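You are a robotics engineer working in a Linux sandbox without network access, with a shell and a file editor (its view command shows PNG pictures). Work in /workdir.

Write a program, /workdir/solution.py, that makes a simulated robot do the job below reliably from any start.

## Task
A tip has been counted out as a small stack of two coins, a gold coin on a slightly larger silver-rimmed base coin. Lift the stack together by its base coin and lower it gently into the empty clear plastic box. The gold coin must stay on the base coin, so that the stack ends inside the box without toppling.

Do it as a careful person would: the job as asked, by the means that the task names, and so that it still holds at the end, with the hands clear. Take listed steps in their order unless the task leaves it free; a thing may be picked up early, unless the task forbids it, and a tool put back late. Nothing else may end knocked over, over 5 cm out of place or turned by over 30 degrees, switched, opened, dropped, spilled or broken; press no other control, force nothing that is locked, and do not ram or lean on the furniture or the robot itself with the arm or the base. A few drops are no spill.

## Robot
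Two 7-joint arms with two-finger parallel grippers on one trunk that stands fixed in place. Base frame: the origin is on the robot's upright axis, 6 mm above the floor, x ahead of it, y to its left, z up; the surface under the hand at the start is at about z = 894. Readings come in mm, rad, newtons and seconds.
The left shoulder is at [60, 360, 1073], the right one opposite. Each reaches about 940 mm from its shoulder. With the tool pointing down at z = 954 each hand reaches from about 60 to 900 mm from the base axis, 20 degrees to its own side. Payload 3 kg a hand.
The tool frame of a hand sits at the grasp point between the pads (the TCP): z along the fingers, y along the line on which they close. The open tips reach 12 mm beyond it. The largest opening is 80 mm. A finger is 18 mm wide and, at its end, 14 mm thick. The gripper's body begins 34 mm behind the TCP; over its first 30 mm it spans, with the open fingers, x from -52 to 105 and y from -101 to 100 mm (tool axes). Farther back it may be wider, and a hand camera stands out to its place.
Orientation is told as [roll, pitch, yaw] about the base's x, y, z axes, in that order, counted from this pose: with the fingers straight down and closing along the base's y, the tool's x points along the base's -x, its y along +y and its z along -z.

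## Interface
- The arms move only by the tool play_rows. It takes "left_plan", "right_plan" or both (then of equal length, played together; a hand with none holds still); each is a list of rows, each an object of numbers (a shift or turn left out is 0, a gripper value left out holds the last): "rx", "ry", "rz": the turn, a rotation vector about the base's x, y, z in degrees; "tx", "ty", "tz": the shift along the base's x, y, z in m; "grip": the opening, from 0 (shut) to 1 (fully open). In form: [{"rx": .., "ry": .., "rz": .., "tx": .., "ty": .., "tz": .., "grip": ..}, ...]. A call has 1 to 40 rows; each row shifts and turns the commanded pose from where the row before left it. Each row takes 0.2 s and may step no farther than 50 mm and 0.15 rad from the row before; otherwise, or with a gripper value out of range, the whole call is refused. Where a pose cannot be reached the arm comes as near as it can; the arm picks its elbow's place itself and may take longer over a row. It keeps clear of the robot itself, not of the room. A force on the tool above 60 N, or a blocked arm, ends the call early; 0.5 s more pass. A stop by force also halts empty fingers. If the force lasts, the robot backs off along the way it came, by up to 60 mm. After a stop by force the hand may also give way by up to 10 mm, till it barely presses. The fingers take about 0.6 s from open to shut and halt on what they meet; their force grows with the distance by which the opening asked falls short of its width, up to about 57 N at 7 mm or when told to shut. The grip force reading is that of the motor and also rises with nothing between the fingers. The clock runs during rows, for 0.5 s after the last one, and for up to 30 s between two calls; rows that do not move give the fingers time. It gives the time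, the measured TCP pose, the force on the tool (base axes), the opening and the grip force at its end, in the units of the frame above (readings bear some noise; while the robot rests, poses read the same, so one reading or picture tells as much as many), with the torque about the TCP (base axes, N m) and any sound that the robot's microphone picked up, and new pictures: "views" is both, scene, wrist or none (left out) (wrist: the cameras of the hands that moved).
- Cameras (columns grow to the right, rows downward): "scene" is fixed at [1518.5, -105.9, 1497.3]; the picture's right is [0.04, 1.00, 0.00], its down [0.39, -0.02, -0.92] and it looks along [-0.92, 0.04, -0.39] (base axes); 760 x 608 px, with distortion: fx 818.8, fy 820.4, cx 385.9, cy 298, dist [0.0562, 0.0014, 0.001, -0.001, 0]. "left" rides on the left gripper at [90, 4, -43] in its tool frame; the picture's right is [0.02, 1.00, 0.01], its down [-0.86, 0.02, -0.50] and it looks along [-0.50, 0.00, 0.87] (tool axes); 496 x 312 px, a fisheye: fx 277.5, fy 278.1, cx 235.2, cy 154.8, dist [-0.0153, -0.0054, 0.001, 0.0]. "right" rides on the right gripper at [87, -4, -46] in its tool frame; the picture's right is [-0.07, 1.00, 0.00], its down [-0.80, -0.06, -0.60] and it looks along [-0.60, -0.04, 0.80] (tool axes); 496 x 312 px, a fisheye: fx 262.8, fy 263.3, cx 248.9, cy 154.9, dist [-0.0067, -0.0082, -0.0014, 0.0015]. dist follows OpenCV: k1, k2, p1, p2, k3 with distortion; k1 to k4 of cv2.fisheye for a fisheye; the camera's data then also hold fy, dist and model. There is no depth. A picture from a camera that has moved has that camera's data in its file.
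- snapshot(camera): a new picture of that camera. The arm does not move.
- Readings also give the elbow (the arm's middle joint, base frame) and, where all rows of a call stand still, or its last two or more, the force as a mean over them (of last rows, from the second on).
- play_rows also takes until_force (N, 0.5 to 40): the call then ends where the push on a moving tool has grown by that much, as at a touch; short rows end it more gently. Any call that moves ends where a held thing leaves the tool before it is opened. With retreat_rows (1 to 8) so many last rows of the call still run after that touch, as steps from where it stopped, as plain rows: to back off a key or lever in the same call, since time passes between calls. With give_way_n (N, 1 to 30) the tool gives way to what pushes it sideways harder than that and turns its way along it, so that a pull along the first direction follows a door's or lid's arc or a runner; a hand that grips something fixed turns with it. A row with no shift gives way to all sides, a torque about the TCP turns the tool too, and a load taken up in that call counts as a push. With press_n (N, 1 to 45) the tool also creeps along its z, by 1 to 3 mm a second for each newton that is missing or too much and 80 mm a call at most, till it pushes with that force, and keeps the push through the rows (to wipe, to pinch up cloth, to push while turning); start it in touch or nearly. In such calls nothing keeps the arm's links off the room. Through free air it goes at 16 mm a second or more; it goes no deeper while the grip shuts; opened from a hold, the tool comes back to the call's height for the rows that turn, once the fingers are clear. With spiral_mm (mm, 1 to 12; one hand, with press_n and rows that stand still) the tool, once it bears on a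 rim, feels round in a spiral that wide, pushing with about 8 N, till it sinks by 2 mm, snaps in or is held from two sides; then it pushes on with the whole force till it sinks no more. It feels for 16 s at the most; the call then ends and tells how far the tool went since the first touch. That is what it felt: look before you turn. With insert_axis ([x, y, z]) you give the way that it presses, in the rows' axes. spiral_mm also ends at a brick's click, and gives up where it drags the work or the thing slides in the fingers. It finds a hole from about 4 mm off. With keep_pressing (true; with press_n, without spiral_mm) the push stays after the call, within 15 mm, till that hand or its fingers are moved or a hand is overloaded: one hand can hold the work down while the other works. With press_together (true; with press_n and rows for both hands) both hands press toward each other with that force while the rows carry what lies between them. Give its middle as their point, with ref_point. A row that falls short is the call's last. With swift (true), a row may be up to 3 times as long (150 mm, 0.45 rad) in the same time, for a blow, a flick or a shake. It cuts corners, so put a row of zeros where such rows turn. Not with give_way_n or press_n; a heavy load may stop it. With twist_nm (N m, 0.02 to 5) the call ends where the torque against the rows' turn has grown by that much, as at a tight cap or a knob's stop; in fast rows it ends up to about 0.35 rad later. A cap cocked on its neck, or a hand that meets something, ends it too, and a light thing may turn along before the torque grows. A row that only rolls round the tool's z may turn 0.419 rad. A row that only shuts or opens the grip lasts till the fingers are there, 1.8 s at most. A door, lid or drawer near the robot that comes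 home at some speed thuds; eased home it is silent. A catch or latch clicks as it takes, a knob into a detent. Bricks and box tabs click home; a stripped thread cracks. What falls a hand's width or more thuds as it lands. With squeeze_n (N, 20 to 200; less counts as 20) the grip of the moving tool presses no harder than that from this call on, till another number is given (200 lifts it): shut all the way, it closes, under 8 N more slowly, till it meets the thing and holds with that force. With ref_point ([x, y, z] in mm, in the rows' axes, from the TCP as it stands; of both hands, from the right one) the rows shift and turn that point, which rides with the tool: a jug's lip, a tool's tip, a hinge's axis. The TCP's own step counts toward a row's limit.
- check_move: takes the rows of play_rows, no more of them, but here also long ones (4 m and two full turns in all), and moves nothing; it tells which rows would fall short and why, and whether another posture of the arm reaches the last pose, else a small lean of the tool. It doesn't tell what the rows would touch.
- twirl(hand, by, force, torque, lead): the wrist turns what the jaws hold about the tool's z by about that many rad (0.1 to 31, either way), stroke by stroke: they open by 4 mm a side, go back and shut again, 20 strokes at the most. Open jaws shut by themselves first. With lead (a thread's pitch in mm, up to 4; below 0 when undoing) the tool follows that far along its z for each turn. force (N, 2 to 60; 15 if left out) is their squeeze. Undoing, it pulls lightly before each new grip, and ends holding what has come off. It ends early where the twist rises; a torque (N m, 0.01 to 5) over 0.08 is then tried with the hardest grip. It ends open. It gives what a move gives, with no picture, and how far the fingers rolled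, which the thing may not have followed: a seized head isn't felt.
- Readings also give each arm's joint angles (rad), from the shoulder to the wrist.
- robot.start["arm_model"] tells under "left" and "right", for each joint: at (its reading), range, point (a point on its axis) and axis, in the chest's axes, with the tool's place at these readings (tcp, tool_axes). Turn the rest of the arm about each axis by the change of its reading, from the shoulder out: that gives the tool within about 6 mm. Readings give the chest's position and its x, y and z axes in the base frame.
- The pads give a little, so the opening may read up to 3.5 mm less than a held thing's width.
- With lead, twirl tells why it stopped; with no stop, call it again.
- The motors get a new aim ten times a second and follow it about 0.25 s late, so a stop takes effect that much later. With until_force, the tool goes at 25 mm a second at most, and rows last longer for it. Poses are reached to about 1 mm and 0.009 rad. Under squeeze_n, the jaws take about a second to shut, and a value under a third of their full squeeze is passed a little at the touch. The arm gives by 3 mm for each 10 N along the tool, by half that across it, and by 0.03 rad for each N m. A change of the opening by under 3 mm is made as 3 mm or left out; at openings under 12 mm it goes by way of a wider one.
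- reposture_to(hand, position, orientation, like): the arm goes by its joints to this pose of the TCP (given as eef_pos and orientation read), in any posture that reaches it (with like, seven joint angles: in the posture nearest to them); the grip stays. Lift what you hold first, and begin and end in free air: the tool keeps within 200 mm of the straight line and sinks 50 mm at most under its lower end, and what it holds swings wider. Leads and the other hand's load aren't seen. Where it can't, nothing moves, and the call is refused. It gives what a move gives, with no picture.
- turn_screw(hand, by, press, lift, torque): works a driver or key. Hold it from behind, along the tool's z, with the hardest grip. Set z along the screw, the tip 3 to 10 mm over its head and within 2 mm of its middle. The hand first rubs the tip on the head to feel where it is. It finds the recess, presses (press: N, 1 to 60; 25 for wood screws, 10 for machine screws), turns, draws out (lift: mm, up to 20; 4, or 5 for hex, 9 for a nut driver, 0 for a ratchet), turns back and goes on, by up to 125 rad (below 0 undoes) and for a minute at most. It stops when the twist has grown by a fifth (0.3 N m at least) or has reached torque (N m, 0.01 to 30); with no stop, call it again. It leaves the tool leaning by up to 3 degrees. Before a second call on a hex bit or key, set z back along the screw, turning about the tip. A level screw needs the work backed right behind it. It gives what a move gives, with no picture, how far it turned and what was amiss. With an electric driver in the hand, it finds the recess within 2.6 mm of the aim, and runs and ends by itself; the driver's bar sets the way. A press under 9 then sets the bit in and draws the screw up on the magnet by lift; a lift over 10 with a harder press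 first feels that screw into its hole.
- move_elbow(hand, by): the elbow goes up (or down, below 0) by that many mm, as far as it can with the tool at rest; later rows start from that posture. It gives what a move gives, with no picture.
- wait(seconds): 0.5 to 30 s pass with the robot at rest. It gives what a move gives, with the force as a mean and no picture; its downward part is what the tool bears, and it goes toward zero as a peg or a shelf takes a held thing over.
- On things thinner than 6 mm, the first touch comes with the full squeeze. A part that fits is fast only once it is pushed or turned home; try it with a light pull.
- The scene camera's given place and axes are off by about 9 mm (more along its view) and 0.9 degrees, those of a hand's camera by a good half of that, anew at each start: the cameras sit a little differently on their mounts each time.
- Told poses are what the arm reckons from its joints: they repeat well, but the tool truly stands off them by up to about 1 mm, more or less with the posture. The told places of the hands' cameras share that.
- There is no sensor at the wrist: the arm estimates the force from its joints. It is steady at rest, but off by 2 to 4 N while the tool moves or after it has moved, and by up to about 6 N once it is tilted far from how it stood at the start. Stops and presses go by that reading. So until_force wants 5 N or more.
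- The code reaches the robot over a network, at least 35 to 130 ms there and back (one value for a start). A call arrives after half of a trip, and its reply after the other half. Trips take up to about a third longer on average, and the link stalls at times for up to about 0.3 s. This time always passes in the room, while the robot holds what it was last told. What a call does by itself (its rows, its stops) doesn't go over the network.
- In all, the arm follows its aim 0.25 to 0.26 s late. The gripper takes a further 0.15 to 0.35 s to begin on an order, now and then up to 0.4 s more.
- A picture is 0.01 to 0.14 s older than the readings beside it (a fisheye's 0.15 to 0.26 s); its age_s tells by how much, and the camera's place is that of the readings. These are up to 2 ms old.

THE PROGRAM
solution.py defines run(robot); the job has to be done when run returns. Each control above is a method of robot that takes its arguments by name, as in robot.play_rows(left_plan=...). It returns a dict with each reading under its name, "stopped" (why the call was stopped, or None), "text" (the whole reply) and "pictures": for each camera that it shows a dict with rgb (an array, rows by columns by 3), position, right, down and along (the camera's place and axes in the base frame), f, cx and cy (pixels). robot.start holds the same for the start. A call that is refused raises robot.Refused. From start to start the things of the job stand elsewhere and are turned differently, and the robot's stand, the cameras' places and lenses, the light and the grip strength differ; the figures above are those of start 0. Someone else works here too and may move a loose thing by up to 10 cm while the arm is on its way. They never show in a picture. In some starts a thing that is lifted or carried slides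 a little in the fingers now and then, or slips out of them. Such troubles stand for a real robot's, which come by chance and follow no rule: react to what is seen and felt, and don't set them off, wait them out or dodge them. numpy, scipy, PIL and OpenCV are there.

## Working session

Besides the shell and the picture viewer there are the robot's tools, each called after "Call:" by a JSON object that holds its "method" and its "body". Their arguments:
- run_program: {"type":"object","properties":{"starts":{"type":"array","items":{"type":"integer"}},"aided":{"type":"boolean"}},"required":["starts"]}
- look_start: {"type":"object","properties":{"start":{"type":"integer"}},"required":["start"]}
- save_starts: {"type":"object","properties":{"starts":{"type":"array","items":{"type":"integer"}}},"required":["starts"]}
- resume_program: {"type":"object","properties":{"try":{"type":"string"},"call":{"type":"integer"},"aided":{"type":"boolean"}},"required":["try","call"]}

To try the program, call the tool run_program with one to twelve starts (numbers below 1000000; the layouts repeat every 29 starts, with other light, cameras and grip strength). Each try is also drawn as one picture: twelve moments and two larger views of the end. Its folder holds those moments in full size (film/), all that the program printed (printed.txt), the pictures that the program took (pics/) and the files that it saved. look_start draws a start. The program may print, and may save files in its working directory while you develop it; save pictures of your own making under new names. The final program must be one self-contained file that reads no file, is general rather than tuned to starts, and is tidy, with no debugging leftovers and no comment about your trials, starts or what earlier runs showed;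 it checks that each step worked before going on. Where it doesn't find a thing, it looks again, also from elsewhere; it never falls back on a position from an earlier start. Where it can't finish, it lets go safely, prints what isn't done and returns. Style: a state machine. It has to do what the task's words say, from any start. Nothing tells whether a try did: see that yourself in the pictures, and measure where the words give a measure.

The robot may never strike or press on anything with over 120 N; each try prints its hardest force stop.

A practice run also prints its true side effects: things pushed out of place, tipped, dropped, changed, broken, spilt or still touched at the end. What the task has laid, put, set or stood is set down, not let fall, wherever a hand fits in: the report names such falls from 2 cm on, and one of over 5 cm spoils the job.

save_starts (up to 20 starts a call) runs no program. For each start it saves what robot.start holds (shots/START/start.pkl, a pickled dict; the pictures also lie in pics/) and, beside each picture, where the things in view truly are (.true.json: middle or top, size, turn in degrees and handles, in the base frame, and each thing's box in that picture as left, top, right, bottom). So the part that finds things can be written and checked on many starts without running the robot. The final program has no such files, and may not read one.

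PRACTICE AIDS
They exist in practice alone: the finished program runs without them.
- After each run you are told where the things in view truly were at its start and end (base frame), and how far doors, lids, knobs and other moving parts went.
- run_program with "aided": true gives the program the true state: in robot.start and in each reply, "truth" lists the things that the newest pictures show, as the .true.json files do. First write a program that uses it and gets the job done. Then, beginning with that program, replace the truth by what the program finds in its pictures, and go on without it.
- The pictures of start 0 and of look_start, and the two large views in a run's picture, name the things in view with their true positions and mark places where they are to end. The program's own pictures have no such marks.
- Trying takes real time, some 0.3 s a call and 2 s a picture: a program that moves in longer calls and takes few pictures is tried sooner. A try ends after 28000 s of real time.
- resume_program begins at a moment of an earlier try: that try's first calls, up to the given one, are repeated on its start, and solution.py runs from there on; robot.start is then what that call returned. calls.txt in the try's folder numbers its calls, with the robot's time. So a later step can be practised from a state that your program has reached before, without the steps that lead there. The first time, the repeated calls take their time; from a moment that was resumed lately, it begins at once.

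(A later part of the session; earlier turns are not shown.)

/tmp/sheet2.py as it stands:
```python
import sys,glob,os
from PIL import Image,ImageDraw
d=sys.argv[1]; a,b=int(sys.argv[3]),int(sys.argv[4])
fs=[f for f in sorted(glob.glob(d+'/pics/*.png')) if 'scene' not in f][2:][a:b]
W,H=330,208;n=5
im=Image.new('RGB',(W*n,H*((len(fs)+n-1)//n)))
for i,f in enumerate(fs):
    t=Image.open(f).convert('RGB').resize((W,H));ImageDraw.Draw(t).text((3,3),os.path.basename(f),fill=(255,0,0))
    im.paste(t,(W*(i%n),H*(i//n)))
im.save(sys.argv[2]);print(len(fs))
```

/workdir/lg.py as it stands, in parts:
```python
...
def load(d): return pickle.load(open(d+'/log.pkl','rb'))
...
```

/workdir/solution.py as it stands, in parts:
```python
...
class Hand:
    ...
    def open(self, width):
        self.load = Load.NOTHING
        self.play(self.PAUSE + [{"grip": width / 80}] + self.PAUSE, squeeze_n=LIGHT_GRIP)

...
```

View /tmp/hov.png

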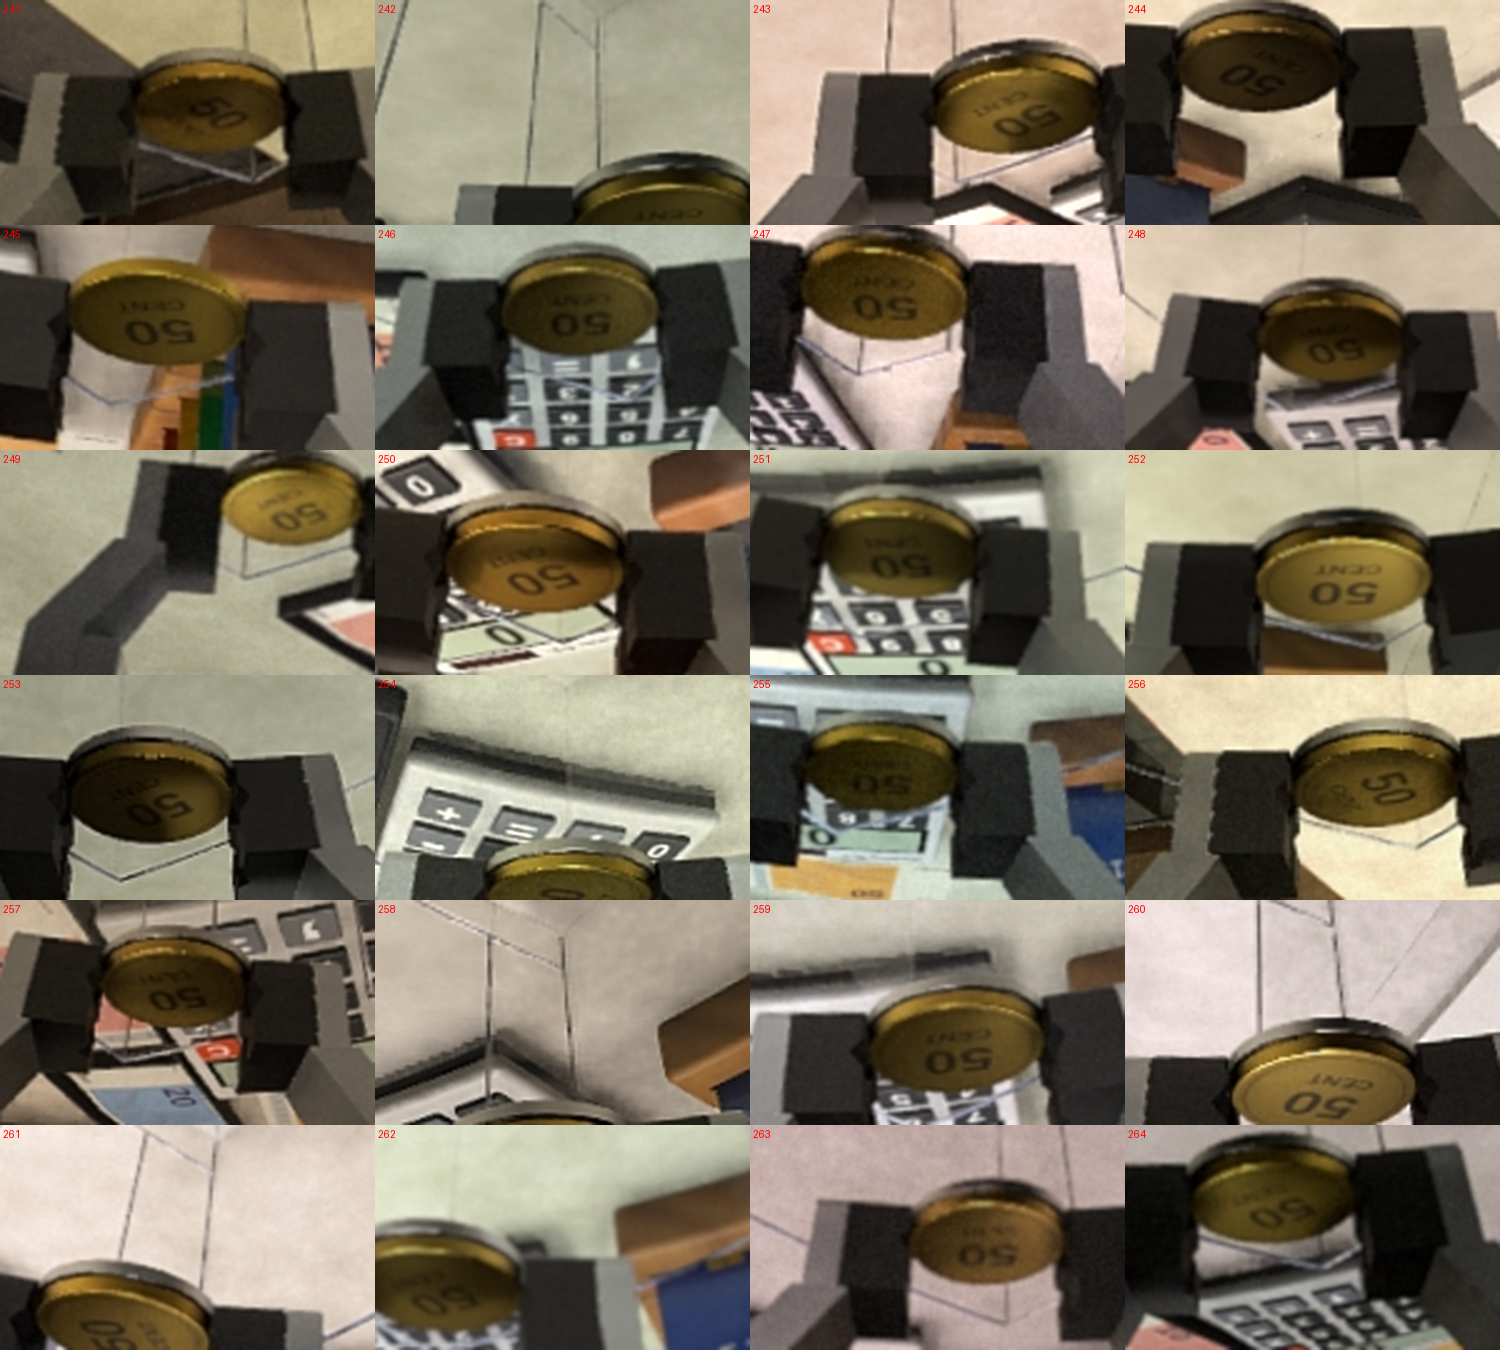

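Call:
{"method": "run_program", "body": {"starts": [265,266,267,268,269,270,271,272,273,274,275,276]}}

```text
start 265: the program ran to its end; ended at 76 s after 30 calls; force stops 0; side effects: none; picture: runs/076_start265/film.png
truly, at the start (base frame, mm): two euro coin middle [674.0, 13.0, 912.0], turned -95.0 degrees; note box middle [548.0, -162.0, 948.0], turned 179.0 degrees; fifty cent coin middle [674.0, 13.0, 914.0], turned -95.0 degrees; receipt pad middle [674.0, 13.0, 907.0], turned -95.0 degrees; pay out key middle [838.0, 25.0, 938.0], slid to -0.0 (shut 0.0, open 2.0); ok key middle [834.0, -26.0, 938.0], slid to -0.0 (shut 0.0, open 2.0); player card middle [807.0, -141.0, 952.0], turned -95.0 degrees; plus five key middle [876.0, 22.0, 938.0], slid to -0.0 (shut 0.0, open 2.0)
truly, at the end (base frame, mm): two euro coin middle [547.0, -164.0, 909.0], turned -95.0 degrees; note box middle [547.0, -163.0, 948.0], turned 179.0 degrees; fifty cent coin middle [547.0, -164.0, 911.0], turned -95.0 degrees; receipt pad middle [674.0, 13.0, 907.0], turned -95.0 degrees; player card middle [807.0, -141.0, 952.0], turned -95.0 degrees; zero key middle [792.0, -232.0, 924.0], slid to -0.0 (shut 0.0, open 2.0); comma key middle [790.0, -260.0, 924.0], slid to -0.0 (shut 0.0, open 2.0); equals key middle [787.0, -288.0, 924.0], slid to -0.0 (shut 0.0, open 2.0); player card middle [843.0, -144.0, 952.0], turned -95.0 degrees; one key middle [818.0, -234.0, 924.0], slid to -0.0 (shut 0.0, open 2.0); plus key middle [784.0, -315.0, 924.0], slid to -0.0 (shut 0.0, open 2.0); two key middle [815.0, -262.0, 924.0], slid to -0.0 (shut 0.0, open 2.0); three key middle [813.0, -290.0, 924.0], slid to -0.0 (shut 0.0, open 2.0); minus key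 middle [810.0, -318.0, 924.0], slid to -0.0 (shut 0.0, open 2.0); four key middle [844.0, -237.0, 924.0], slid to -0.0 (shut 0.0, open 2.0); ok key middle [834.0, -26.0, 938.0], slid to -0.0 (shut 0.0, open 2.0)
truly, parts that move: pay out key slides from 0 (shut) to 2 (open) mm: -0 at the start, -0 to -0 on the way, -0 at the end; ok key slides from 0 (shut) to 2 (open) mm: -0 at the start, -0 to -0 on the way, -0 at the end; plus five key slides from 0 (shut) to 2 (open) mm: -0 at the start, -0 to -0 on the way, -0 at the end; plus ten key slides from 0 (shut) to 2 (open) mm: -0 at the start, -0 to -0 on the way, -0 at the end; zero key slides from 0 (shut) to 2 (open) mm: -0 at the start, -0 to -0 on the way, -0 at the end; one key slides from 0 (shut) to 2 (open) mm: -0 at the start, -0 to -0 on the way, -0 at the end; comma key slides from 0 (shut) to 2 (open) mm: -0 at the start, -0 to -0 on the way, -0 at the end; equals key slides from 0 (shut) to 2 (open) mm: -0 at the start, -0 to -0 on the way, -0 at the end
Done: the coins lie stacked in the box.

start 266: the program ran to its end; ended at 85 s after 31 calls; force stops 0; side effects: none; picture: runs/076_start266/film.png
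truly, at the start (base frame, mm): two euro coin middle [669.0, 120.0, 911.0], turned -86.0 degrees; note box middle [662.0, -38.0, 948.0], turned 3.0 degrees; fifty cent coin middle [669.0, 120.0, 914.0], turned -86.0 degrees; receipt pad middle [669.0, 120.0, 907.0], turned -86.0 degrees
truly, at the end (base frame, mm): two euro coin middle [663.0, -39.0, 908.0], turned -86.0 degrees; note box middle [663.0, -38.0, 948.0], turned 3.0 degrees; fifty cent coin middle [663.0, -39.0, 911.0], turned -86.0 degrees; player card middle [823.0, -12.0, 952.0], turned -86.0 degrees; zero key middle [776.0, -99.0, 924.0], slid to -0.0 (shut 0.0, open 2.0); comma key middle [778.0, -127.0, 924.0], slid to -0.0 (shut 0.0, open 2.0); one key middle [802.0, -97.0, 924.0], slid to -0.0 (shut 0.0, open 2.0); equals key middle [780.0, -155.0, 924.0], slid to -0.0 (shut 0.0, open 2.0); two key middle [804.0, -125.0, 924.0], slid to -0.0 (shut 0.0, open 2.0); player card middle [859.0, -10.0, 952.0], turned -86.0 degrees; four key middle [828.0, -95.0, 924.0], slid to -0.0 (shut 0.0, open 2.0); receipt pad middle [667.0, 118.0, 907.0], turned -86.0 degrees; three key middle [806.0, -153.0, 924.0], slid to -0.0 (shut 0.0, open 2.0); plus key middle [782.0, -183.0, 924.0], slid to -0.0 (shut 0.0, open 2.0); five key middle [830.0, -123.0, 924.0], slid to -0.0 (shut 0.0, open 2.0); seven key middle [854.0, -94.0, 924.0], slid to -0.0 (shut 0.0, open 2.0)
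truly, parts that move: ok key slides from 0 (shut) to 2 (open) mm: -0 at the start, -0 to -0 on the way, -0 at the end; pay out key slides from 0 (shut) to 2 (open) mm: -0 at the start, -0 to -0 on the way, -0 at the end; plus ten key slides from 0 (shut) to 2 (open) mm: -0 at the start, -0 to -0 on the way, -0 at the end; plus five key slides from 0 (shut) to 2 (open) mm: -0 at the start, -0 to -0 on the way, -0 at the end; zero key slides from 0 (shut) to 2 (open) mm: -0 at the start, -0 to -0 on the way, -0 at the end; one key slides from 0 (shut) to 2 (open) mm: -0 at the start, -0 to -0 on the way, -0 at the end; four key slides from 0 (shut) to 2 (open) mm: -0 at the start, -0 to -0 on the way, -0 at the end; comma key slides from 0 (shut) to 2 (open) mm: -0 at the start, -0 to -0 on the way, -0 at the end
Done: the coins lie stacked in the box.

start 267: the program ran to its end; ended at 80 s after 30 calls; force stops 0; side effects: none; picture: runs/076_start267/film.png
truly, at the start (base frame, mm): two euro coin middle [640.0, 45.0, 912.0], turned -92.0 degrees; note box middle [585.0, -131.0, 949.0], turned -160.0 degrees; plus key middle [771.0, -273.0, 925.0], slid to -0.0 (shut 0.0, open 2.0); equals key middle [774.0, -245.0, 925.0], slid to -0.0 (shut 0.0, open 2.0); minus key middle [797.0, -276.0, 925.0], slid to -0.0 (shut 0.0, open 2.0); comma key middle [777.0, -218.0, 925.0], slid to -0.0 (shut 0.0, open 2.0); three key middle [800.0, -248.0, 925.0], slid to -0.0 (shut 0.0, open 2.0); zero key middle [780.0, -190.0, 925.0], slid to -0.0 (shut 0.0, open 2.0); two key middle [803.0, -220.0, 925.0], slid to -0.0 (shut 0.0, open 2.0); times key middle [823.0, -278.0, 925.0], slid to -0.0 (shut 0.0, open 2.0); ten euro banknote middle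 [793.0, -359.0, 910.0], its own corners [[729.0, -392.0, 909.0], [856.0, -392.0, 909.0], [857.0, -325.0, 909.0], [730.0, -325.0, 909.0]], 100% lying open; six key middle [826.0, -251.0, 925.0], slid to -0.0 (shut 0.0, open 2.0); fifty cent coin middle [640.0, 45.0, 915.0], turned -92.0 degrees; one key middle [805.0, -192.0, 925.0], slid to -0.0 (shut 0.0, open 2.0); player card middle [788.0, -107.0, 953.0], turned -94.0 degrees; five key middle [829.0, -223.0, 925.0], slid to -0.0 (shut 0.0, open 2.0)
truly, at the end (base frame, mm): two euro coin middle [584.0, -132.0, 909.0], turned -92.0 degrees; note box middle [585.0, -131.0, 949.0], turned -160.0 degrees; fifty cent coin middle [584.0, -132.0, 912.0], turned -92.0 degrees; player card middle [788.0, -107.0, 953.0], turned -94.0 degrees; receipt pad middle [639.0, 39.0, 908.0], turned -91.0 degrees; zero key middle [780.0, -190.0, 925.0], slid to -0.0 (shut 0.0, open 2.0); comma key middle [777.0, -218.0, 925.0], slid to -0.0 (shut 0.0, open 2.0); player card middle [824.0, -109.0, 953.0], turned -94.0 degrees; equals key middle [774.0, -245.0, 925.0], slid to -0.0 (shut 0.0, open 2.0); one key middle [805.0, -192.0, 925.0], slid to -0.0 (shut 0.0, open 2.0); plus key middle [771.0, -273.0, 925.0], slid to -0.0 (shut 0.0, open 2.0); two key middle [803.0, -220.0, 925.0], slid to -0.0 (shut 0.0, open 2.0); three key middle [800.0, -248.0, 925.0], slid to -0.0 (shut 0.0, open 2.0); ok key middle [801.0, 14.0, 939.0], slid to -0.0 (shut 0.0, open 2.0); four key middle [831.0, -195.0, 925.0], slid to -0.0 (shut 0.0, open 2.0); player card middle [860.0, -112.0, 953.0], turned -94.0 degrees
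truly, parts that move: plus key slides from 0 (shut) to 2 (open) mm: -0 at the start, -0 to -0 on the way, -0 at the end; equals key slides from 0 (shut) to 2 (open) mm: -0 at the start, -0 to -0 on the way, -0 at the end; minus key slides from 0 (shut) to 2 (open) mm: -0 at the start, -0 to -0 on the way, -0 at the end; comma key slides from 0 (shut) to 2 (open) mm: -0 at the start, -0 to -0 on the way, -0 at the end; three key slides from 0 (shut) to 2 (open) mm: -0 at the start, -0 to -0 on the way, -0 at the end; zero key slides from 0 (shut) to 2 (open) mm: -0 at the start, -0 to -0 on the way, -0 at the end; two key slides from 0 (shut) to 2 (open) mm: -0 at the start, -0 to -0 on the way, -0 at the end; times key slides from 0 (shut) to 2 (open) mm: -0 at the start, -0 to -0 on the way, -0 at the end
Done: the coins lie stacked in the box.

start 268: the program ran to its end; ended at 90 s after 33 calls; force stops 0; side effects: none; picture: runs/076_start268/film.png
truly, at the start (base frame, mm): two euro coin middle [628.0, 135.0, 910.0], turned -87.0 degrees; note box middle [675.0, 9.0, 947.0], turned 101.0 degrees; fifty cent coin middle [628.0, 135.0, 912.0], turned -87.0 degrees; receipt pad middle [628.0, 135.0, 906.0], turned -87.0 degrees; zero key middle [775.0, -104.0, 922.0], slid to -0.0 (shut 0.0, open 2.0); comma key middle [777.0, -132.0, 922.0], slid to -0.0 (shut 0.0, open 2.0); equals key middle [778.0, -160.0, 922.0], slid to -0.0 (shut 0.0, open 2.0); player card middle [781.0, 2.0, 951.0], turned -87.0 degrees; plus key middle [780.0, -188.0, 922.0], slid to -0.0 (shut 0.0, open 2.0); pay out key middle [788.0, 171.0, 936.0], slid to -0.0 (shut 0.0, open 2.0); one key middle [801.0, -103.0, 922.0], slid to -0.0 (shut 0.0,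 open 2.0); two key middle [803.0, -131.0, 922.0], slid to -0.0 (shut 0.0, open 2.0); three key middle [804.0, -159.0, 922.0], slid to -0.0 (shut 0.0, open 2.0); minus key middle [806.0, -187.0, 922.0], slid to -0.0 (shut 0.0, open 2.0); ok key middle [791.0, 119.0, 936.0], slid to -0.0 (shut 0.0, open 2.0); player card middle [817.0, 4.0, 951.0], turned -87.0 degrees
truly, at the end (base frame, mm): two euro coin middle [675.0, 9.0, 907.0], turned -87.0 degrees; note box middle [675.0, 9.0, 947.0], turned 101.0 degrees; player card middle [781.0, 2.0, 951.0], turned -87.0 degrees; fifty cent coin middle [675.0, 9.0, 909.0], turned -87.0 degrees; player card middle [817.0, 4.0, 951.0], turned -87.0 degrees; ok key middle [791.0, 119.0, 936.0], slid to -0.0 (shut 0.0, open 2.0); player card middle [853.0, 6.0, 951.0], turned -87.0 degrees; zero key middle [775.0, -104.0, 922.0], slid to -0.0 (shut 0.0, open 2.0); receipt pad middle [624.0, 132.0, 906.0], turned -87.0 degrees; one key middle [801.0, -103.0, 922.0], slid to -0.0 (shut 0.0, open 2.0); plus ten key middle [829.0, 121.0, 936.0], slid to -0.0 (shut 0.0, open 2.0); comma key middle [777.0, -132.0, 922.0], slid to -0.0 (shut 0.0, open 2.0); pay out key middle [788.0, 171.0, 936.0], slid to -0.0 (shut 0.0, open 2.0); card rack middle [851.0, 6.0, 916.0], turned -87.0 degrees; player card middle [889.0, 8.0, 951.0], turned -87.0 degrees; four key middle [827.0, -101.0, 922.0], slid to -0.0 (shut 0.0, open 2.0)
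truly, parts that move: zero key slides from 0 (shut) to 2 (open) mm: -0 at the start, -0 to -0 on the way, -0 at the end; comma key slides from 0 (shut) to 2 (open) mm: -0 at the start, -0 to -0 on the way, -0 at the end; equals key slides from 0 (shut) to 2 (open) mm: -0 at the start, -0 to -0 on the way, -0 at the end; plus key slides from 0 (shut) to 2 (open) mm: -0 at the start, -0 to -0 on the way, -0 at the end; pay out key slides from 0 (shut) to 2 (open) mm: -0 at the start, -0 to -0 on the way, -0 at the end; one key slides from 0 (shut) to 2 (open) mm: -0 at the start, -0 to -0 on the way, -0 at the end; two key slides from 0 (shut) to 2 (open) mm: -0 at the start, -0 to -0 on the way, -0 at the end; three key slides from 0 (shut) to 2 (open) mm: -0 at the start, -0 to -0 on the way, -0 at the end
Done: the coins lie stacked in the box.

start 269: the program ran to its end; ended at 101 s after 36 calls; force stops 0; side effects: tub coin was pushed out of place; picture: runs/076_start269/film.png
truly, at the start (base frame, mm): two euro coin middle [649.0, -11.0, 910.0], turned -96.0 degrees; note box middle [548.0, -184.0, 947.0], turned 99.0 degrees; fifty cent coin middle [649.0, -11.0, 912.0], turned -96.0 degrees; receipt pad middle [649.0, -11.0, 906.0], turned -96.0 degrees; plus key middle [748.0, -355.0, 922.0], slid to -0.0 (shut 0.0, open 2.0); equals key middle [751.0, -327.0, 922.0], slid to -0.0 (shut 0.0, open 2.0); comma key middle [753.0, -299.0, 922.0], slid to -0.0 (shut 0.0, open 2.0); player card middle [746.0, -179.0, 950.0], turned -93.0 degrees; zero key middle [756.0, -271.0, 922.0], slid to -0.0 (shut 0.0, open 2.0); minus key middle [774.0, -358.0, 922.0], slid to -0.0 (shut 0.0, open 2.0); three key middle [777.0, -330.0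, 922.0], slid to -0.0 (shut 0.0, open 2.0)
truly, at the end (base frame, mm): two euro coin middle [551.0, -181.0, 907.0], turned -101.0 degrees; note box middle [548.0, -184.0, 947.0], turned 99.0 degrees; fifty cent coin middle [528.0, -205.0, 907.0], turned 16.0 degrees; player card middle [746.0, -179.0, 950.0], turned -93.0 degrees; player card middle [782.0, -181.0, 950.0], turned -93.0 degrees; receipt pad middle [650.0, -9.0, 906.0], turned -96.0 degrees; zero key middle [756.0, -271.0, 922.0], slid to -0.0 (shut 0.0, open 2.0); comma key middle [753.0, -299.0, 922.0], slid to -0.0 (shut 0.0, open 2.0); player card middle [818.0, -183.0, 950.0], turned -93.0 degrees; equals key middle [751.0, -327.0, 922.0], slid to -0.0 (shut 0.0, open 2.0); one key middle [782.0, -274.0, 922.0], slid to -0.0 (shut 0.0, open 2.0); two key middle [779.0, -302.0, 922.0], slid to -0.0 (shut 0.0, open 2.0); plus key middle [748.0, -355.0, 922.0], slid to -0.0 (shut 0.0, open 2.0); three key middle [777.0, -330.0, 922.0], slid to -0.0 (shut 0.0, open 2.0); card rack middle [816.0, -183.0, 916.0], turned -93.0 degrees; four key middle [808.0, -277.0, 922.0], slid to -0.0 (shut 0.0, open 2.0)
truly, parts that move: plus key slides from 0 (shut) to 2 (open) mm: -0 at the start, -0 to -0 on the way, -0 at the end; equals key slides from 0 (shut) to 2 (open) mm: -0 at the start, -0 to -0 on the way, -0 at the end; comma key slides from 0 (shut) to 2 (open) mm: -0 at the start, -0 to -0 on the way, -0 at the end; zero key slides from 0 (shut) to 2 (open) mm: -0 at the start, -0 to -0 on the way, -0 at the end; minus key slides from 0 (shut) to 2 (open) mm: -0 at the start, -0 to -0 on the way, -0 at the end; three key slides from 0 (shut) to 2 (open) mm: -0 at the start, -0 to -0 on the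 way, -0 at the end; ok key slides from 0 (shut) to 2 (open) mm: -0 at the start, -0 to -0 on the way, -0 at the end; pay out key slides from 0 (shut) to 2 (open) mm: -0 at the start, -0 to -0 on the way, -0 at the end
Not done: the coins are not seen stacked in the box; the gold coin lies in it, but not on the base coin.

start 270: the program ran to its end; ended at 75 s after 30 calls; force stops 0; side effects: none; picture: runs/076_start270/film.png
truly, at the start (base frame, mm): two euro coin middle [672.0, 174.0, 914.0], turned -85.0 degrees; note box middle [672.0, 11.0, 951.0], turned -69.0 degrees; fifty cent coin middle [672.0, 174.0, 916.0], turned -85.0 degrees; receipt pad middle [672.0, 174.0, 910.0], turned -85.0 degrees; pay out key middle [831.0, 215.0, 941.0], slid to -0.0 (shut 0.0, open 2.0); ok key middle [836.0, 163.0, 941.0], slid to -0.0 (shut 0.0, open 2.0); plus five key middle [869.0, 218.0, 941.0], slid to -0.0 (shut 0.0, open 2.0); plus ten key middle [873.0, 167.0, 941.0], slid to -0.0 (shut 0.0, open 2.0); player card middle [841.0, 61.0, 955.0], turned -83.0 degrees
truly, at the end (base frame, mm): two euro coin middle [673.0, 10.0, 911.0], turned -85.0 degrees; note box middle [672.0, 11.0, 951.0], turned -69.0 degrees; fifty cent coin middle [672.0, 11.0, 913.0], turned -85.0 degrees; player card middle [841.0, 61.0, 955.0], turned -83.0 degrees; zero key middle [827.0, -61.0, 926.0], slid to -0.0 (shut 0.0, open 2.0); receipt pad middle [670.0, 171.0, 910.0], turned -84.0 degrees; player card middle [876.0, 66.0, 955.0], turned -83.0 degrees; comma key middle [830.0, -89.0, 927.0], slid to -0.0 (shut 0.0, open 2.0); one key middle [853.0, -58.0, 927.0], slid to -0.0 (shut 0.0, open 2.0); equals key middle [832.0, -116.0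, 927.0], slid to -0.0 (shut 0.0, open 2.0); two key middle [856.0, -86.0, 927.0], slid to -0.0 (shut 0.0, open 2.0); ok key middle [836.0, 163.0, 941.0], slid to -0.0 (shut 0.0, open 2.0); four key middle [879.0, -56.0, 927.0], slid to -0.0 (shut 0.0, open 2.0); player card middle [912.0, 70.0, 955.0], turned -83.0 degrees; three key middle [858.0, -114.0, 927.0], slid to -0.0 (shut 0.0, open 2.0); plus key middle [835.0, -144.0, 927.0], slid to -0.0 (shut 0.0, open 2.0)
truly, parts that move: pay out key slides from 0 (shut) to 2 (open) mm: -0 at the start, -0 to -0 on the way, -0 at the end; ok key slides from 0 (shut) to 2 (open) mm: -0 at the start, -0 to -0 on the way, -0 at the end; plus five key slides from 0 (shut) to 2 (open) mm: -0 at the start, -0 to -0 on the way, -0 at the end; plus ten key slides from 0 (shut) to 2 (open) mm: -0 at the start, -0 to -0 on the way, -0 at the end; zero key slides from 0 (shut) to 2 (open) mm: -0 at the start, -0 to -0 on the way, -0 at the end; one key slides from 0 (shut) to 2 (open) mm: -0 at the start, -0 to -0 on the way, -0 at the end; comma key slides from 0 (shut) to 2 (open) mm: -0 at the start, -0 to -0 on the way, -0 at the end; equals key slides from 0 (shut) to 2 (open) mm: -0 at the start, -0 to -0 on the way, -0 at the end
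Done: the coins lie stacked in the box.

start 271: the program ran to its end; ended at 136 s after 51 calls; force stops 0; side effects: none; picture: runs/076_start271/film.png
truly, at the start (base frame, mm): two euro coin middle [651.0, 82.0, 903.0], turned -94.0 degrees; note box middle [526.0, -155.0, 940.0], turned -58.0 degrees; fifty cent coin middle [651.0, 82.0, 905.0], turned -94.0 degrees; receipt pad middle [651.0, 82.0, 899.0], turned -94.0 degrees; player card middle [768.0, -69.0, 943.0], turned -95.0 degrees; pay out key middle [814.0, 96.0, 929.0], slid to -0.0 (shut 0.0, open 2.0); ok key middle [811.0, 44.0, 929.0], slid to -0.0 (shut 0.0, open 2.0); player card middle [804.0, -73.0, 943.0], turned -95.0 degrees; plus five key middle [852.0, 93.0, 929.0], slid to -0.0 (shut 0.0, open 2.0); plus ten key middle [849.0, 41.0, 929.0], slid to -0.0 (shut 0.0, open 2.0)
truly, at the end (base frame, mm): two euro coin middle [517.0, -197.0, 900.0], turned -99.0 degrees; note box middle [527.0, -155.0, 940.0], turned -58.0 degrees; fifty cent coin middle [517.0, -198.0, 902.0], turned -95.0 degrees; zero key middle [757.0, -164.0, 915.0], slid to -0.0 (shut 0.0, open 2.0); comma key middle [755.0, -192.0, 915.0], slid to -0.0 (shut 0.0, open 2.0); player card middle [768.0, -69.0, 943.0], turned -95.0 degrees; equals key middle [754.0, -220.0, 915.0], slid to -0.0 (shut 0.0, open 2.0); plus key middle [753.0, -248.0, 915.0], slid to -0.0 (shut 0.0, open 2.0); one key middle [783.0, -165.0, 915.0], slid to -0.0 (shut 0.0, open 2.0); two key middle [781.0, -193.0, 915.0], slid to -0.0 (shut 0.0, open 2.0); three key middle [780.0, -221.0, 915.0], slid to -0.0 (shut 0.0, open 2.0); player card middle [804.0, -73.0, 943.0], turned -95.0 degrees; minus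 key middle [779.0, -249.0, 915.0], slid to -0.0 (shut 0.0, open 2.0); receipt pad middle [651.0, 82.0, 899.0], turned -94.0 degrees; four key middle [809.0, -167.0, 915.0], slid to -0.0 (shut 0.0, open 2.0); five key middle [807.0, -195.0, 915.0], slid to -0.0 (shut 0.0, open 2.0)
truly, parts that move: pay out key slides from 0 (shut) to 2 (open) mm: -0 at the start, -0 to -0 on the way, -0 at the end; ok key slides from 0 (shut) to 2 (open) mm: -0 at the start, -0 to -0 on the way, -0 at the end; plus five key slides from 0 (shut) to 2 (open) mm: -0 at the start, -0 to -0 on the way, -0 at the end; plus ten key slides from 0 (shut) to 2 (open) mm: -0 at the start, -0 to -0 on the way, -0 at the end; zero key slides from 0 (shut) to 2 (open) mm: -0 at the start, -0 to -0 on the way, -0 at the end; one key slides from 0 (shut) to 2 (open) mm: -0 at the start, -0 to -0 on the way, -0 at the end; comma key slides from 0 (shut) to 2 (open) mm: -0 at the start, -0 to -0 on the way, -0 at the end; equals key slides from 0 (shut) to 2 (open) mm: -0 at the start, -0 to -0 on the way, -0 at the end
Done: the coins lie stacked in the box.

start 272: the program ran to its end; ended at 87 s after 32 calls; force stops 0; side effects: none; picture: runs/076_start272/film.png
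truly, at the start (base frame, mm): two euro coin middle [636.0, 23.0, 906.0], turned -94.0 degrees; note box middle [516.0, -180.0, 943.0], turned -95.0 degrees; fifty cent coin middle [636.0, 23.0, 908.0], turned -94.0 degrees; receipt pad middle [636.0, 23.0, 902.0], turned -94.0 degrees; pay out key middle [799.0, 39.0, 932.0], slid to -0.0 (shut 0.0, open 2.0); player card middle [755.0, -107.0, 946.0], turned -99.0 degrees; ok key middle [796.0, -13.0, 932.0], slid to -0.0 (shut 0.0, open 2.0); player card middle [790.0, -113.0, 946.0], turned -99.0 degrees; plus five key middle [837.0, 36.0, 932.0], slid to -0.0 (shut 0.0, open 2.0); plus ten key middle [834.0, -16.0, 932.0], slid to -0.0 (shut 0.0, open 2.0); player card middle [826.0, -118.0, 946.0], turned -99.0 degrees
truly, at the end (base frame, mm): two euro coin middle [512.0, -261.0, 903.0], turned -94.0 degrees; note box middle [512.0, -262.0, 943.0], turned -94.0 degrees; fifty cent coin middle [512.0, -261.0, 905.0], turned -94.0 degrees; equals key middle [753.0, -275.0, 918.0], slid to -0.0 (shut 0.0, open 2.0); comma key middle [753.0, -247.0, 918.0], slid to -0.0 (shut 0.0, open 2.0); plus key middle [752.0, -303.0, 918.0], slid to -0.0 (shut 0.0, open 2.0); zero key middle [753.0, -219.0, 918.0], slid to -0.0 (shut 0.0, open 2.0); three key middle [778.0, -275.0, 918.0], slid to -0.0 (shut 0.0, open 2.0); two key middle [779.0, -247.0, 918.0], slid to -0.0 (shut 0.0, open 2.0); player card middle [755.0, -107.0, 946.0], turned -99.0 degrees; minus key middle [778.0, -303.0, 918.0], slid to -0.0 (shut 0.0, open 2.0); one key middle [779.0, -219.0, 918.0], slid to -0.0 (shut 0.0, open 2.0); six key middle [804.0, -275.0, 918.0], slid to -0.0 (shut 0.0, open 2.0); five key middle [805.0, -247.0,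 918.0], slid to -0.0 (shut 0.0, open 2.0); times key middle [804.0, -303.0, 918.0], slid to -0.0 (shut 0.0, open 2.0); four key middle [805.0, -219.0, 918.0], slid to -0.0 (shut 0.0, open 2.0)
truly, parts that move: pay out key slides from 0 (shut) to 2 (open) mm: -0 at the start, -0 to -0 on the way, -0 at the end; ok key slides from 0 (shut) to 2 (open) mm: -0 at the start, -0 to -0 on the way, -0 at the end; plus five key slides from 0 (shut) to 2 (open) mm: -0 at the start, -0 to -0 on the way, -0 at the end; plus ten key slides from 0 (shut) to 2 (open) mm: -0 at the start, -0 to -0 on the way, -0 at the end; zero key slides from 0 (shut) to 2 (open) mm: -0 at the start, -0 to -0 on the way, -0 at the end; one key slides from 0 (shut) to 2 (open) mm: -0 at the start, -0 to -0 on the way, -0 at the end; comma key slides from 0 (shut) to 2 (open) mm: -0 at the start, -0 to -0 on the way, -0 at the end; equals key slides from 0 (shut) to 2 (open) mm: -0 at the start, -0 to -0 on the way, -0 at the end
Done: the coins lie stacked in the box.

start 273: the program ran to its end; ended at 222 s after 91 calls; force stops 0; side effects: none; picture: runs/076_start273/film.png
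truly, at the start (base frame, mm): two euro coin middle [665.0, -17.0, 914.0], turned -96.0 degrees; note box middle [571.0, -257.0, 951.0], turned -4.0 degrees; plus key middle [761.0, -361.0, 926.0], slid to -0.0 (shut 0.0, open 2.0); equals key middle [764.0, -334.0, 926.0], slid to -0.0 (shut 0.0, open 2.0); comma key middle [767.0, -306.0, 926.0], slid to -0.0 (shut 0.0, open 2.0); minus key middle [787.0, -364.0, 926.0], slid to -0.0 (shut 0.0, open 2.0); zero key middle [770.0, -278.0, 926.0], slid to -0.0 (shut 0.0, open 2.0); three key middle [790.0, -336.0, 926.0], slid to -0.0 (shut 0.0, open 2.0); two key middle [793.0, -309.0, 926.0], slid to -0.0 (shut 0.0, open 2.0); ten euro banknote middle [786.0, -431.0, 911.0], its own corners [[720.0, -460.0, 911.0], [847.0, -470.0, 911.0], [852.0, -403.0, 911.0], [726.0, -393.0, 911.0]], 100% lying open; times key middle [813.0, -367.0, 926.0], slid to -0.0 (shut 0.0, open 2.0); one key middle [796.0, -281.0, 926.0], slid to -0.0 (shut 0.0, open 2.0); six key middle [816.0, -339.0, 926.0], slid to -0.0 (shut 0.0, open 2.0); five key middle [819.0, -311.0, 926.0], slid to -0.0 (shut 0.0, open 2.0); clear key middle [839.0, -370.0, 926.0], slid to -0.0 (shut 0.0, open 2.0); four key middle [822.0, -283.0, 926.0], slid to -0.0 (shut 0.0, open 2.0)
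truly, at the end (base frame, mm): two euro coin middle [571.0, -257.0, 911.0], turned -69.0 degrees; note box middle [571.0, -257.0, 951.0], turned -4.0 degrees; fifty cent coin middle [571.0, -257.0, 913.0], turned -96.0 degrees; zero key middle [770.0, -278.0, 926.0], slid to -0.0 (shut 0.0, open 2.0); comma key middle [767.0, -306.0, 926.0], slid to -0.0 (shut 0.0, open 2.0); equals key middle [764.0, -334.0, 926.0], slid to -0.0 (shut 0.0, open 2.0); player card middle [794.0, -174.0, 954.0], turned -96.0 degrees; plus key middle [761.0, -361.0, 926.0], slid to -0.0 (shut 0.0, open 2.0); one key middle [796.0, -281.0, 926.0], slid to -0.0 (shut 0.0, open 2.0); two key middle [793.0, -309.0, 926.0], slid to -0.0 (shut 0.0, open 2.0); three key middle [790.0, -336.0, 926.0], slid to -0.0 (shut 0.0, open 2.0); minus key middle [787.0, -364.0, 926.0], slid to -0.0 (shut 0.0, open 2.0); player card middle [830.0, -178.0, 954.0], turned -96.0 degrees; four key middle [822.0, -283.0, 926.0], slid to -0.0 (shut 0.0, open 2.0); five key middle [819.0, -311.0, 926.0], slid to -0.0 (shut 0.0, open 2.0); six key middle [816.0, -339.0, 926.0], slid to -0.0 (shut 0.0, open 2.0)
truly, parts that move: plus key slides from 0 (shut) to 2 (open) mm: -0 at the start, -0 to -0 on the way, -0 at the end; equals key slides from 0 (shut) to 2 (open) mm: -0 at the start, -0 to -0 on the way, -0 at the end; comma key slides from 0 (shut) to 2 (open) mm: -0 at the start, -0 to -0 on the way, -0 at the end; minus key slides from 0 (shut) to 2 (open) mm: -0 at the start, -0 to -0 on the way, -0 at the end; zero key slides from 0 (shut) to 2 (open) mm: -0 at the start, -0 to -0 on the way, -0 at the end; three key slides from 0 (shut) to 2 (open) mm: -0 at the start, -0 to -0 on the way, -0 at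 the end; two key slides from 0 (shut) to 2 (open) mm: -0 at the start, -0 to -0 on the way, -0 at the end; times key slides from 0 (shut) to 2 (open) mm: -0 at the start, -0 to -0 on the way, -0 at the end
Done: the coins lie stacked in the box.

start 274: the program ran to its end; ended at 233 s after 92 calls; force stops 0; side effects: tub coin was pushed out of place; picture: runs/076_start274/film.png
truly, at the start (base frame, mm): two euro coin middle [697.0, 161.0, 912.0], turned -83.0 degrees; note box middle [722.0, -22.0, 949.0], turned -136.0 degrees; fifty cent coin middle [697.0, 161.0, 914.0], turned -83.0 degrees; receipt pad middle [697.0, 161.0, 908.0], turned -83.0 degrees; pay out key middle [855.0, 205.0, 938.0], slid to -0.0 (shut 0.0, open 2.0); plus key middle [867.0, -154.0, 924.0], slid to -0.0 (shut 0.0, open 2.0)
truly, at the end (base frame, mm): two euro coin middle [722.0, -23.0, 909.0], turned 53.0 degrees; note box middle [722.0, -22.0, 949.0], turned -137.0 degrees; fifty cent coin middle [722.0, -23.0, 911.0], turned -176.0 degrees; player card middle [836.0, 41.0, 952.0], turned -91.0 degrees; player card middle [872.0, 40.0, 952.0], turned -91.0 degrees; zero key middle [858.0, -70.0, 924.0], slid to -0.0 (shut 0.0, open 2.0); receipt pad middle [697.0, 162.0, 908.0], turned -84.0 degrees; comma key middle [861.0, -98.0, 924.0], slid to -0.0 (shut 0.0, open 2.0); player card middle [908.0, 39.0, 952.0], turned -91.0 degrees; one key middle [884.0, -67.0, 924.0], slid to -0.0 (shut 0.0, open 2.0); equals key middle [864.0, -126.0, 924.0], slid to -0.0 (shut 0.0, open 2.0); two key middle [887.0, -95.0, 924.0], slid to -0.0 (shut 0.0, open 2.0); ok key middle [861.0, 154.0, 938.0], slid to -0.0 (shut 0.0, open 2.0); card rack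 middle [906.0, 39.0, 918.0], turned -91.0 degrees; four key middle [909.0, -64.0, 924.0], slid to -0.0 (shut 0.0, open 2.0); plus key middle [867.0, -154.0, 924.0], slid to -0.0 (shut 0.0, open 2.0)
truly, parts that move: pay out key slides from 0 (shut) to 2 (open) mm: -0 at the start, -0 to -0 on the way, -0 at the end; plus key slides from 0 (shut) to 2 (open) mm: -0 at the start, -0 to -0 on the way, -0 at the end; ok key slides from 0 (shut) to 2 (open) mm: -0 at the start, -0 to -0 on the way, -0 at the end; plus ten key slides from 0 (shut) to 2 (open) mm: -0 at the start, -0 to -0 on the way, -0 at the end; plus five key slides from 0 (shut) to 2 (open) mm: -0 at the start, -0 to -0 on the way, -0 at the end; zero key slides from 0 (shut) to 2 (open) mm: -0 at the start, -0 to -0 on the way, -0 at the end; one key slides from 0 (shut) to 2 (open) mm: -0 at the start, -0 to -0 on the way, -0 at the end; comma key slides from 0 (shut) to 2 (open) mm: -0 at the start, -0 to -0 on the way, -0 at the end
Done: the coins lie stacked in the box.

start 275: the program ran to its end; ended at 269 s after 112 calls; force stops 0; side effects: tub coin was pushed out of place; picture: runs/076_start275/film.png
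truly, at the start (base frame, mm): two euro coin middle [692.0, 72.0, 913.0], turned -93.0 degrees; note box middle [653.0, -225.0, 950.0], turned 142.0 degrees; fifty cent coin middle [692.0, 72.0, 916.0], turned -93.0 degrees; receipt pad middle [692.0, 72.0, 909.0], turned -93.0 degrees
truly, at the end (base frame, mm): two euro coin middle [652.0, -226.0, 910.0], turned 66.0 degrees; note box middle [653.0, -225.0, 950.0], turned 142.0 degrees; fifty cent coin middle [654.0, -225.0, 913.0], turned -25.0 degrees; equals key middle [810.0, -238.0, 926.0], slid to -0.0 (shut 0.0, open 2.0); comma key middle [811.0, -210.0, 926.0], slid to -0.0 (shut 0.0, open 2.0); plus key middle [808.0, -266.0, 926.0], slid to -0.0 (shut 0.0, open 2.0); zero key middle [813.0, -182.0, 926.0], slid to -0.0 (shut 0.0, open 2.0); player card middle [789.0, -80.0, 954.0], turned -93.0 degrees; three key middle [836.0, -240.0, 926.0], slid to -0.0 (shut 0.0, open 2.0); two key middle [837.0, -212.0, 926.0], slid to -0.0 (shut 0.0, open 2.0); minus key middle [834.0, -268.0, 926.0], slid to -0.0 (shut 0.0, open 2.0); one key middle [838.0, -184.0, 926.0], slid to -0.0 (shut 0.0, open 2.0); player card middle [825.0, -82.0, 954.0], turned -93.0 degrees; six key middle [862.0, -241.0, 926.0], slid to -0.0 (shut 0.0, open 2.0); five key middle [863.0, -213.0, 926.0], slid to -0.0 (shut 0.0, open 2.0); times key middle [860.0, -269.0, 926.0], slid to -0.0 (shut 0.0, open 2.0)
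truly, parts that move: ok key slides from 0 (shut) to 2 (open) mm: -0 at the start, -0 to -0 on the way, -0 at the end; pay out key slides from 0 (shut) to 2 (open) mm: -0 at the start, -0 to -0 on the way, -0 at the end; plus ten key slides from 0 (shut) to 2 (open) mm: -0 at the start, -0 to -0 on the way, -0 at the end; plus five key slides from 0 (shut) to 2 (open) mm: -0 at the start, -0 to -0 on the way, -0 at the end; zero key slides from 0 (shut) to 2 (open) mm: -0 at the start, -0 to -0 on the way, -0 at the end; equals key slides from 0 (shut) to 2 (open) mm: -0 at the start, -0 to -0 on the way, -0 at the end; comma key slides from 0 (shut) to 2 (open) mm: -0 at the start, -0 to -0 on the way, -0 at the end; plus key slides from 0 (shut) to 2 (open) mm: -0 at the start, -0 to -0 on the way, -0 at the end
Done: the coins lie stacked in the box.

start 276: the program ran to its end; ended at 81 s after 30 calls; force stops 0; side effects: none; picture: runs/076_start276/film.png
truly, at the start (base frame, mm): two euro coin middle [622.0, 108.0, 916.0], turned -85.0 degrees; note box middle [595.0, -53.0, 953.0], turned 39.0 degrees; equals key middle [765.0, -184.0, 928.0], slid to -0.0 (shut 0.0, open 2.0); comma key middle [758.0, -157.0, 928.0], slid to -0.0 (shut 0.0, open 2.0); plus key middle [772.0, -211.0, 928.0], slid to -0.0 (shut 0.0, open 2.0); zero key middle [751.0, -130.0, 928.0], slid to -0.0 (shut 0.0, open 2.0); fifty cent coin middle [622.0, 108.0, 918.0], turned -85.0 degrees; pay out key middle [781.0, 146.0, 942.0], slid to -0.0 (shut 0.0, open 2.0); receipt pad middle [622.0, 108.0, 912.0], turned -85.0 degrees; three key middle [790.0, -178.0, 928.0], slid to -0.0 (shut 0.0, open 2.0); two key middle [783.0, -151.0, 928.0], slid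 to -0.0 (shut 0.0, open 2.0); minus key middle [797.0, -205.0, 928.0], slid to -0.0 (shut 0.0, open 2.0); one key middle [777.0, -124.0, 928.0], slid to -0.0 (shut 0.0, open 2.0); plus five key middle [819.0, 149.0, 942.0], slid to -0.0 (shut 0.0, open 2.0); ok key middle [785.0, 95.0, 942.0], slid to -0.0 (shut 0.0, open 2.0); six key middle [815.0, -172.0, 928.0], slid to -0.0 (shut 0.0, open 2.0)
truly, at the end (base frame, mm): two euro coin middle [595.0, -53.0, 913.0], turned -85.0 degrees; note box middle [595.0, -53.0, 953.0], turned 39.0 degrees; fifty cent coin middle [595.0, -53.0, 915.0], turned -86.0 degrees; zero key middle [751.0, -130.0, 928.0], slid to -0.0 (shut 0.0, open 2.0); player card middle [802.0, -4.0, 957.0], turned -94.0 degrees; receipt pad middle [628.0, 108.0, 912.0], turned -86.0 degrees; comma key middle [758.0, -157.0, 928.0], slid to -0.0 (shut 0.0, open 2.0); one key middle [777.0, -124.0, 928.0], slid to -0.0 (shut 0.0, open 2.0); two key middle [783.0, -151.0, 928.0], slid to -0.0 (shut 0.0, open 2.0); equals key middle [765.0, -184.0, 928.0], slid to -0.0 (shut 0.0, open 2.0); four key middle [802.0, -117.0, 928.0], slid to -0.0 (shut 0.0, open 2.0); player card middle [837.0, -6.0, 957.0], turned -94.0 degrees; ok key middle [785.0, 95.0, 942.0], slid to -0.0 (shut 0.0, open 2.0); three key middle [790.0, -178.0, 928.0], slid to -0.0 (shut 0.0, open 2.0); five key middle [809.0, -145.0, 928.0], slid to -0.0 (shut 0.0, open 2.0); plus key middle [772.0, -211.0, 928.0], slid to -0.0 (shut 0.0, open 2.0)
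truly, parts that move: equals key slides from 0 (shut) to 2 (open) mm: -0 at the start, -0 to -0 on the way, -0 at the end; comma key slides from 0 (shut) to 2 (open) mm: -0 at the start, -0 to -0 on the way, -0 at the end; plus key slides from 0 (shut) to 2 (open) mm: -0 at the start, -0 to -0 on the way, -0 at the end; zero key slides from 0 (shut) to 2 (open) mm: -0 at the start, -0 to -0 on the way, -0 at the end; pay out key slides from 0 (shut) to 2 (open) mm: -0 at the start, -0 to -0 on the way, -0 at the end; three key slides from 0 (shut) to 2 (open) mm: -0 at the start, -0 to -0 on the way, -0 at the end; two key slides from 0 (shut) to 2 (open) mm: -0 at the start, -0 to -0 on the way, -0 at the end; minus key slides from 0 (shut) to 2 (open) mm: -0 at the start, -0 to -0 on the way, -0 at the end
Done: the coins lie stacked in the box.
```

```bash
cd /workdir && grep -rl -i "tub" --include=*.json --include=*.txt . 2>/dev/null | head; python3 - <<'E'
import glob,json,collections
c=collections.Counter()
for f in glob.glob('/workdir/**/*.true.json',recursive=True):
    d=json.load(open(f))
    for t in (d if isinstance(d,list) else d.get('things',[])):
        c[t.get('name')]+=1
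print(c)
E
for r in 061 062 063 064 065 066 068 069 070 071 072; do for d in runs/${r}_*; do echo "$d calls=$(wc -l < $d/calls.txt) last=$(tail -1 $d/calls.txt) lines=$(wc -l < $d/solution.py)"; done; done; python3 /tmp/sheet2.py runs/076_start269 /tmp/s269.png 7 22
```

```text
Counter({'two euro coin': 120, 'note box': 120, 'fifty cent coin': 111, 'receipt pad': 111, 'player card': 102, 'plus key': 90, 'equals key': 90, 'comma key': 87, 'minus key': 72, 'pay out key': 72, 'three key': 69, 'zero key': 66, 'ok key': 60, 'plus five key': 51, 'two key': 48, 'plus ten key': 42, 'one key': 39, 'ten euro banknote': 33, 'times key': 33, 'six key': 24, 'card terminal': 15, 'five key': 12, 'desk pad': 9, 'mug': 9, 'four key': 6, 'clear key': 6})
runs/061_start220 calls=31 last=31 81.5 s play_rows lines=1358
runs/061_start221 calls=32 last=32 88.5 s play_rows lines=1358
runs/062_start221 calls=419 last=419 1010.5 s play_rows lines=1372
runs/063_start221 calls=172 last=172 437.7 s play_rows lines=1372
runs/064_start221 calls=262 last=262 654.3 s play_rows lines=1373
runs/065_start220 calls=59 last=59 164.1 s play_rows lines=1373
runs/066_start220 calls=30 last=30 83.1 s play_rows lines=1370
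runs/068_start229 calls=308 last=308 744.4 s play_rows lines=1381
runs/069_start221 calls=27 last=27 827.2 s wait lines=3
runs/069_start228 calls=27 last=27 825.2 s wait lines=3
runs/070_start221 calls=95 last=95 820.6 s play_rows lines=4
runs/070_start228 calls=96 last=96 823.1 s play_rows lines=4
runs/071_start221 calls=82 last=82 911.5 s wait lines=4
runs/072_start221 calls=113 last=113 923.8 s wait lines=4
14
```

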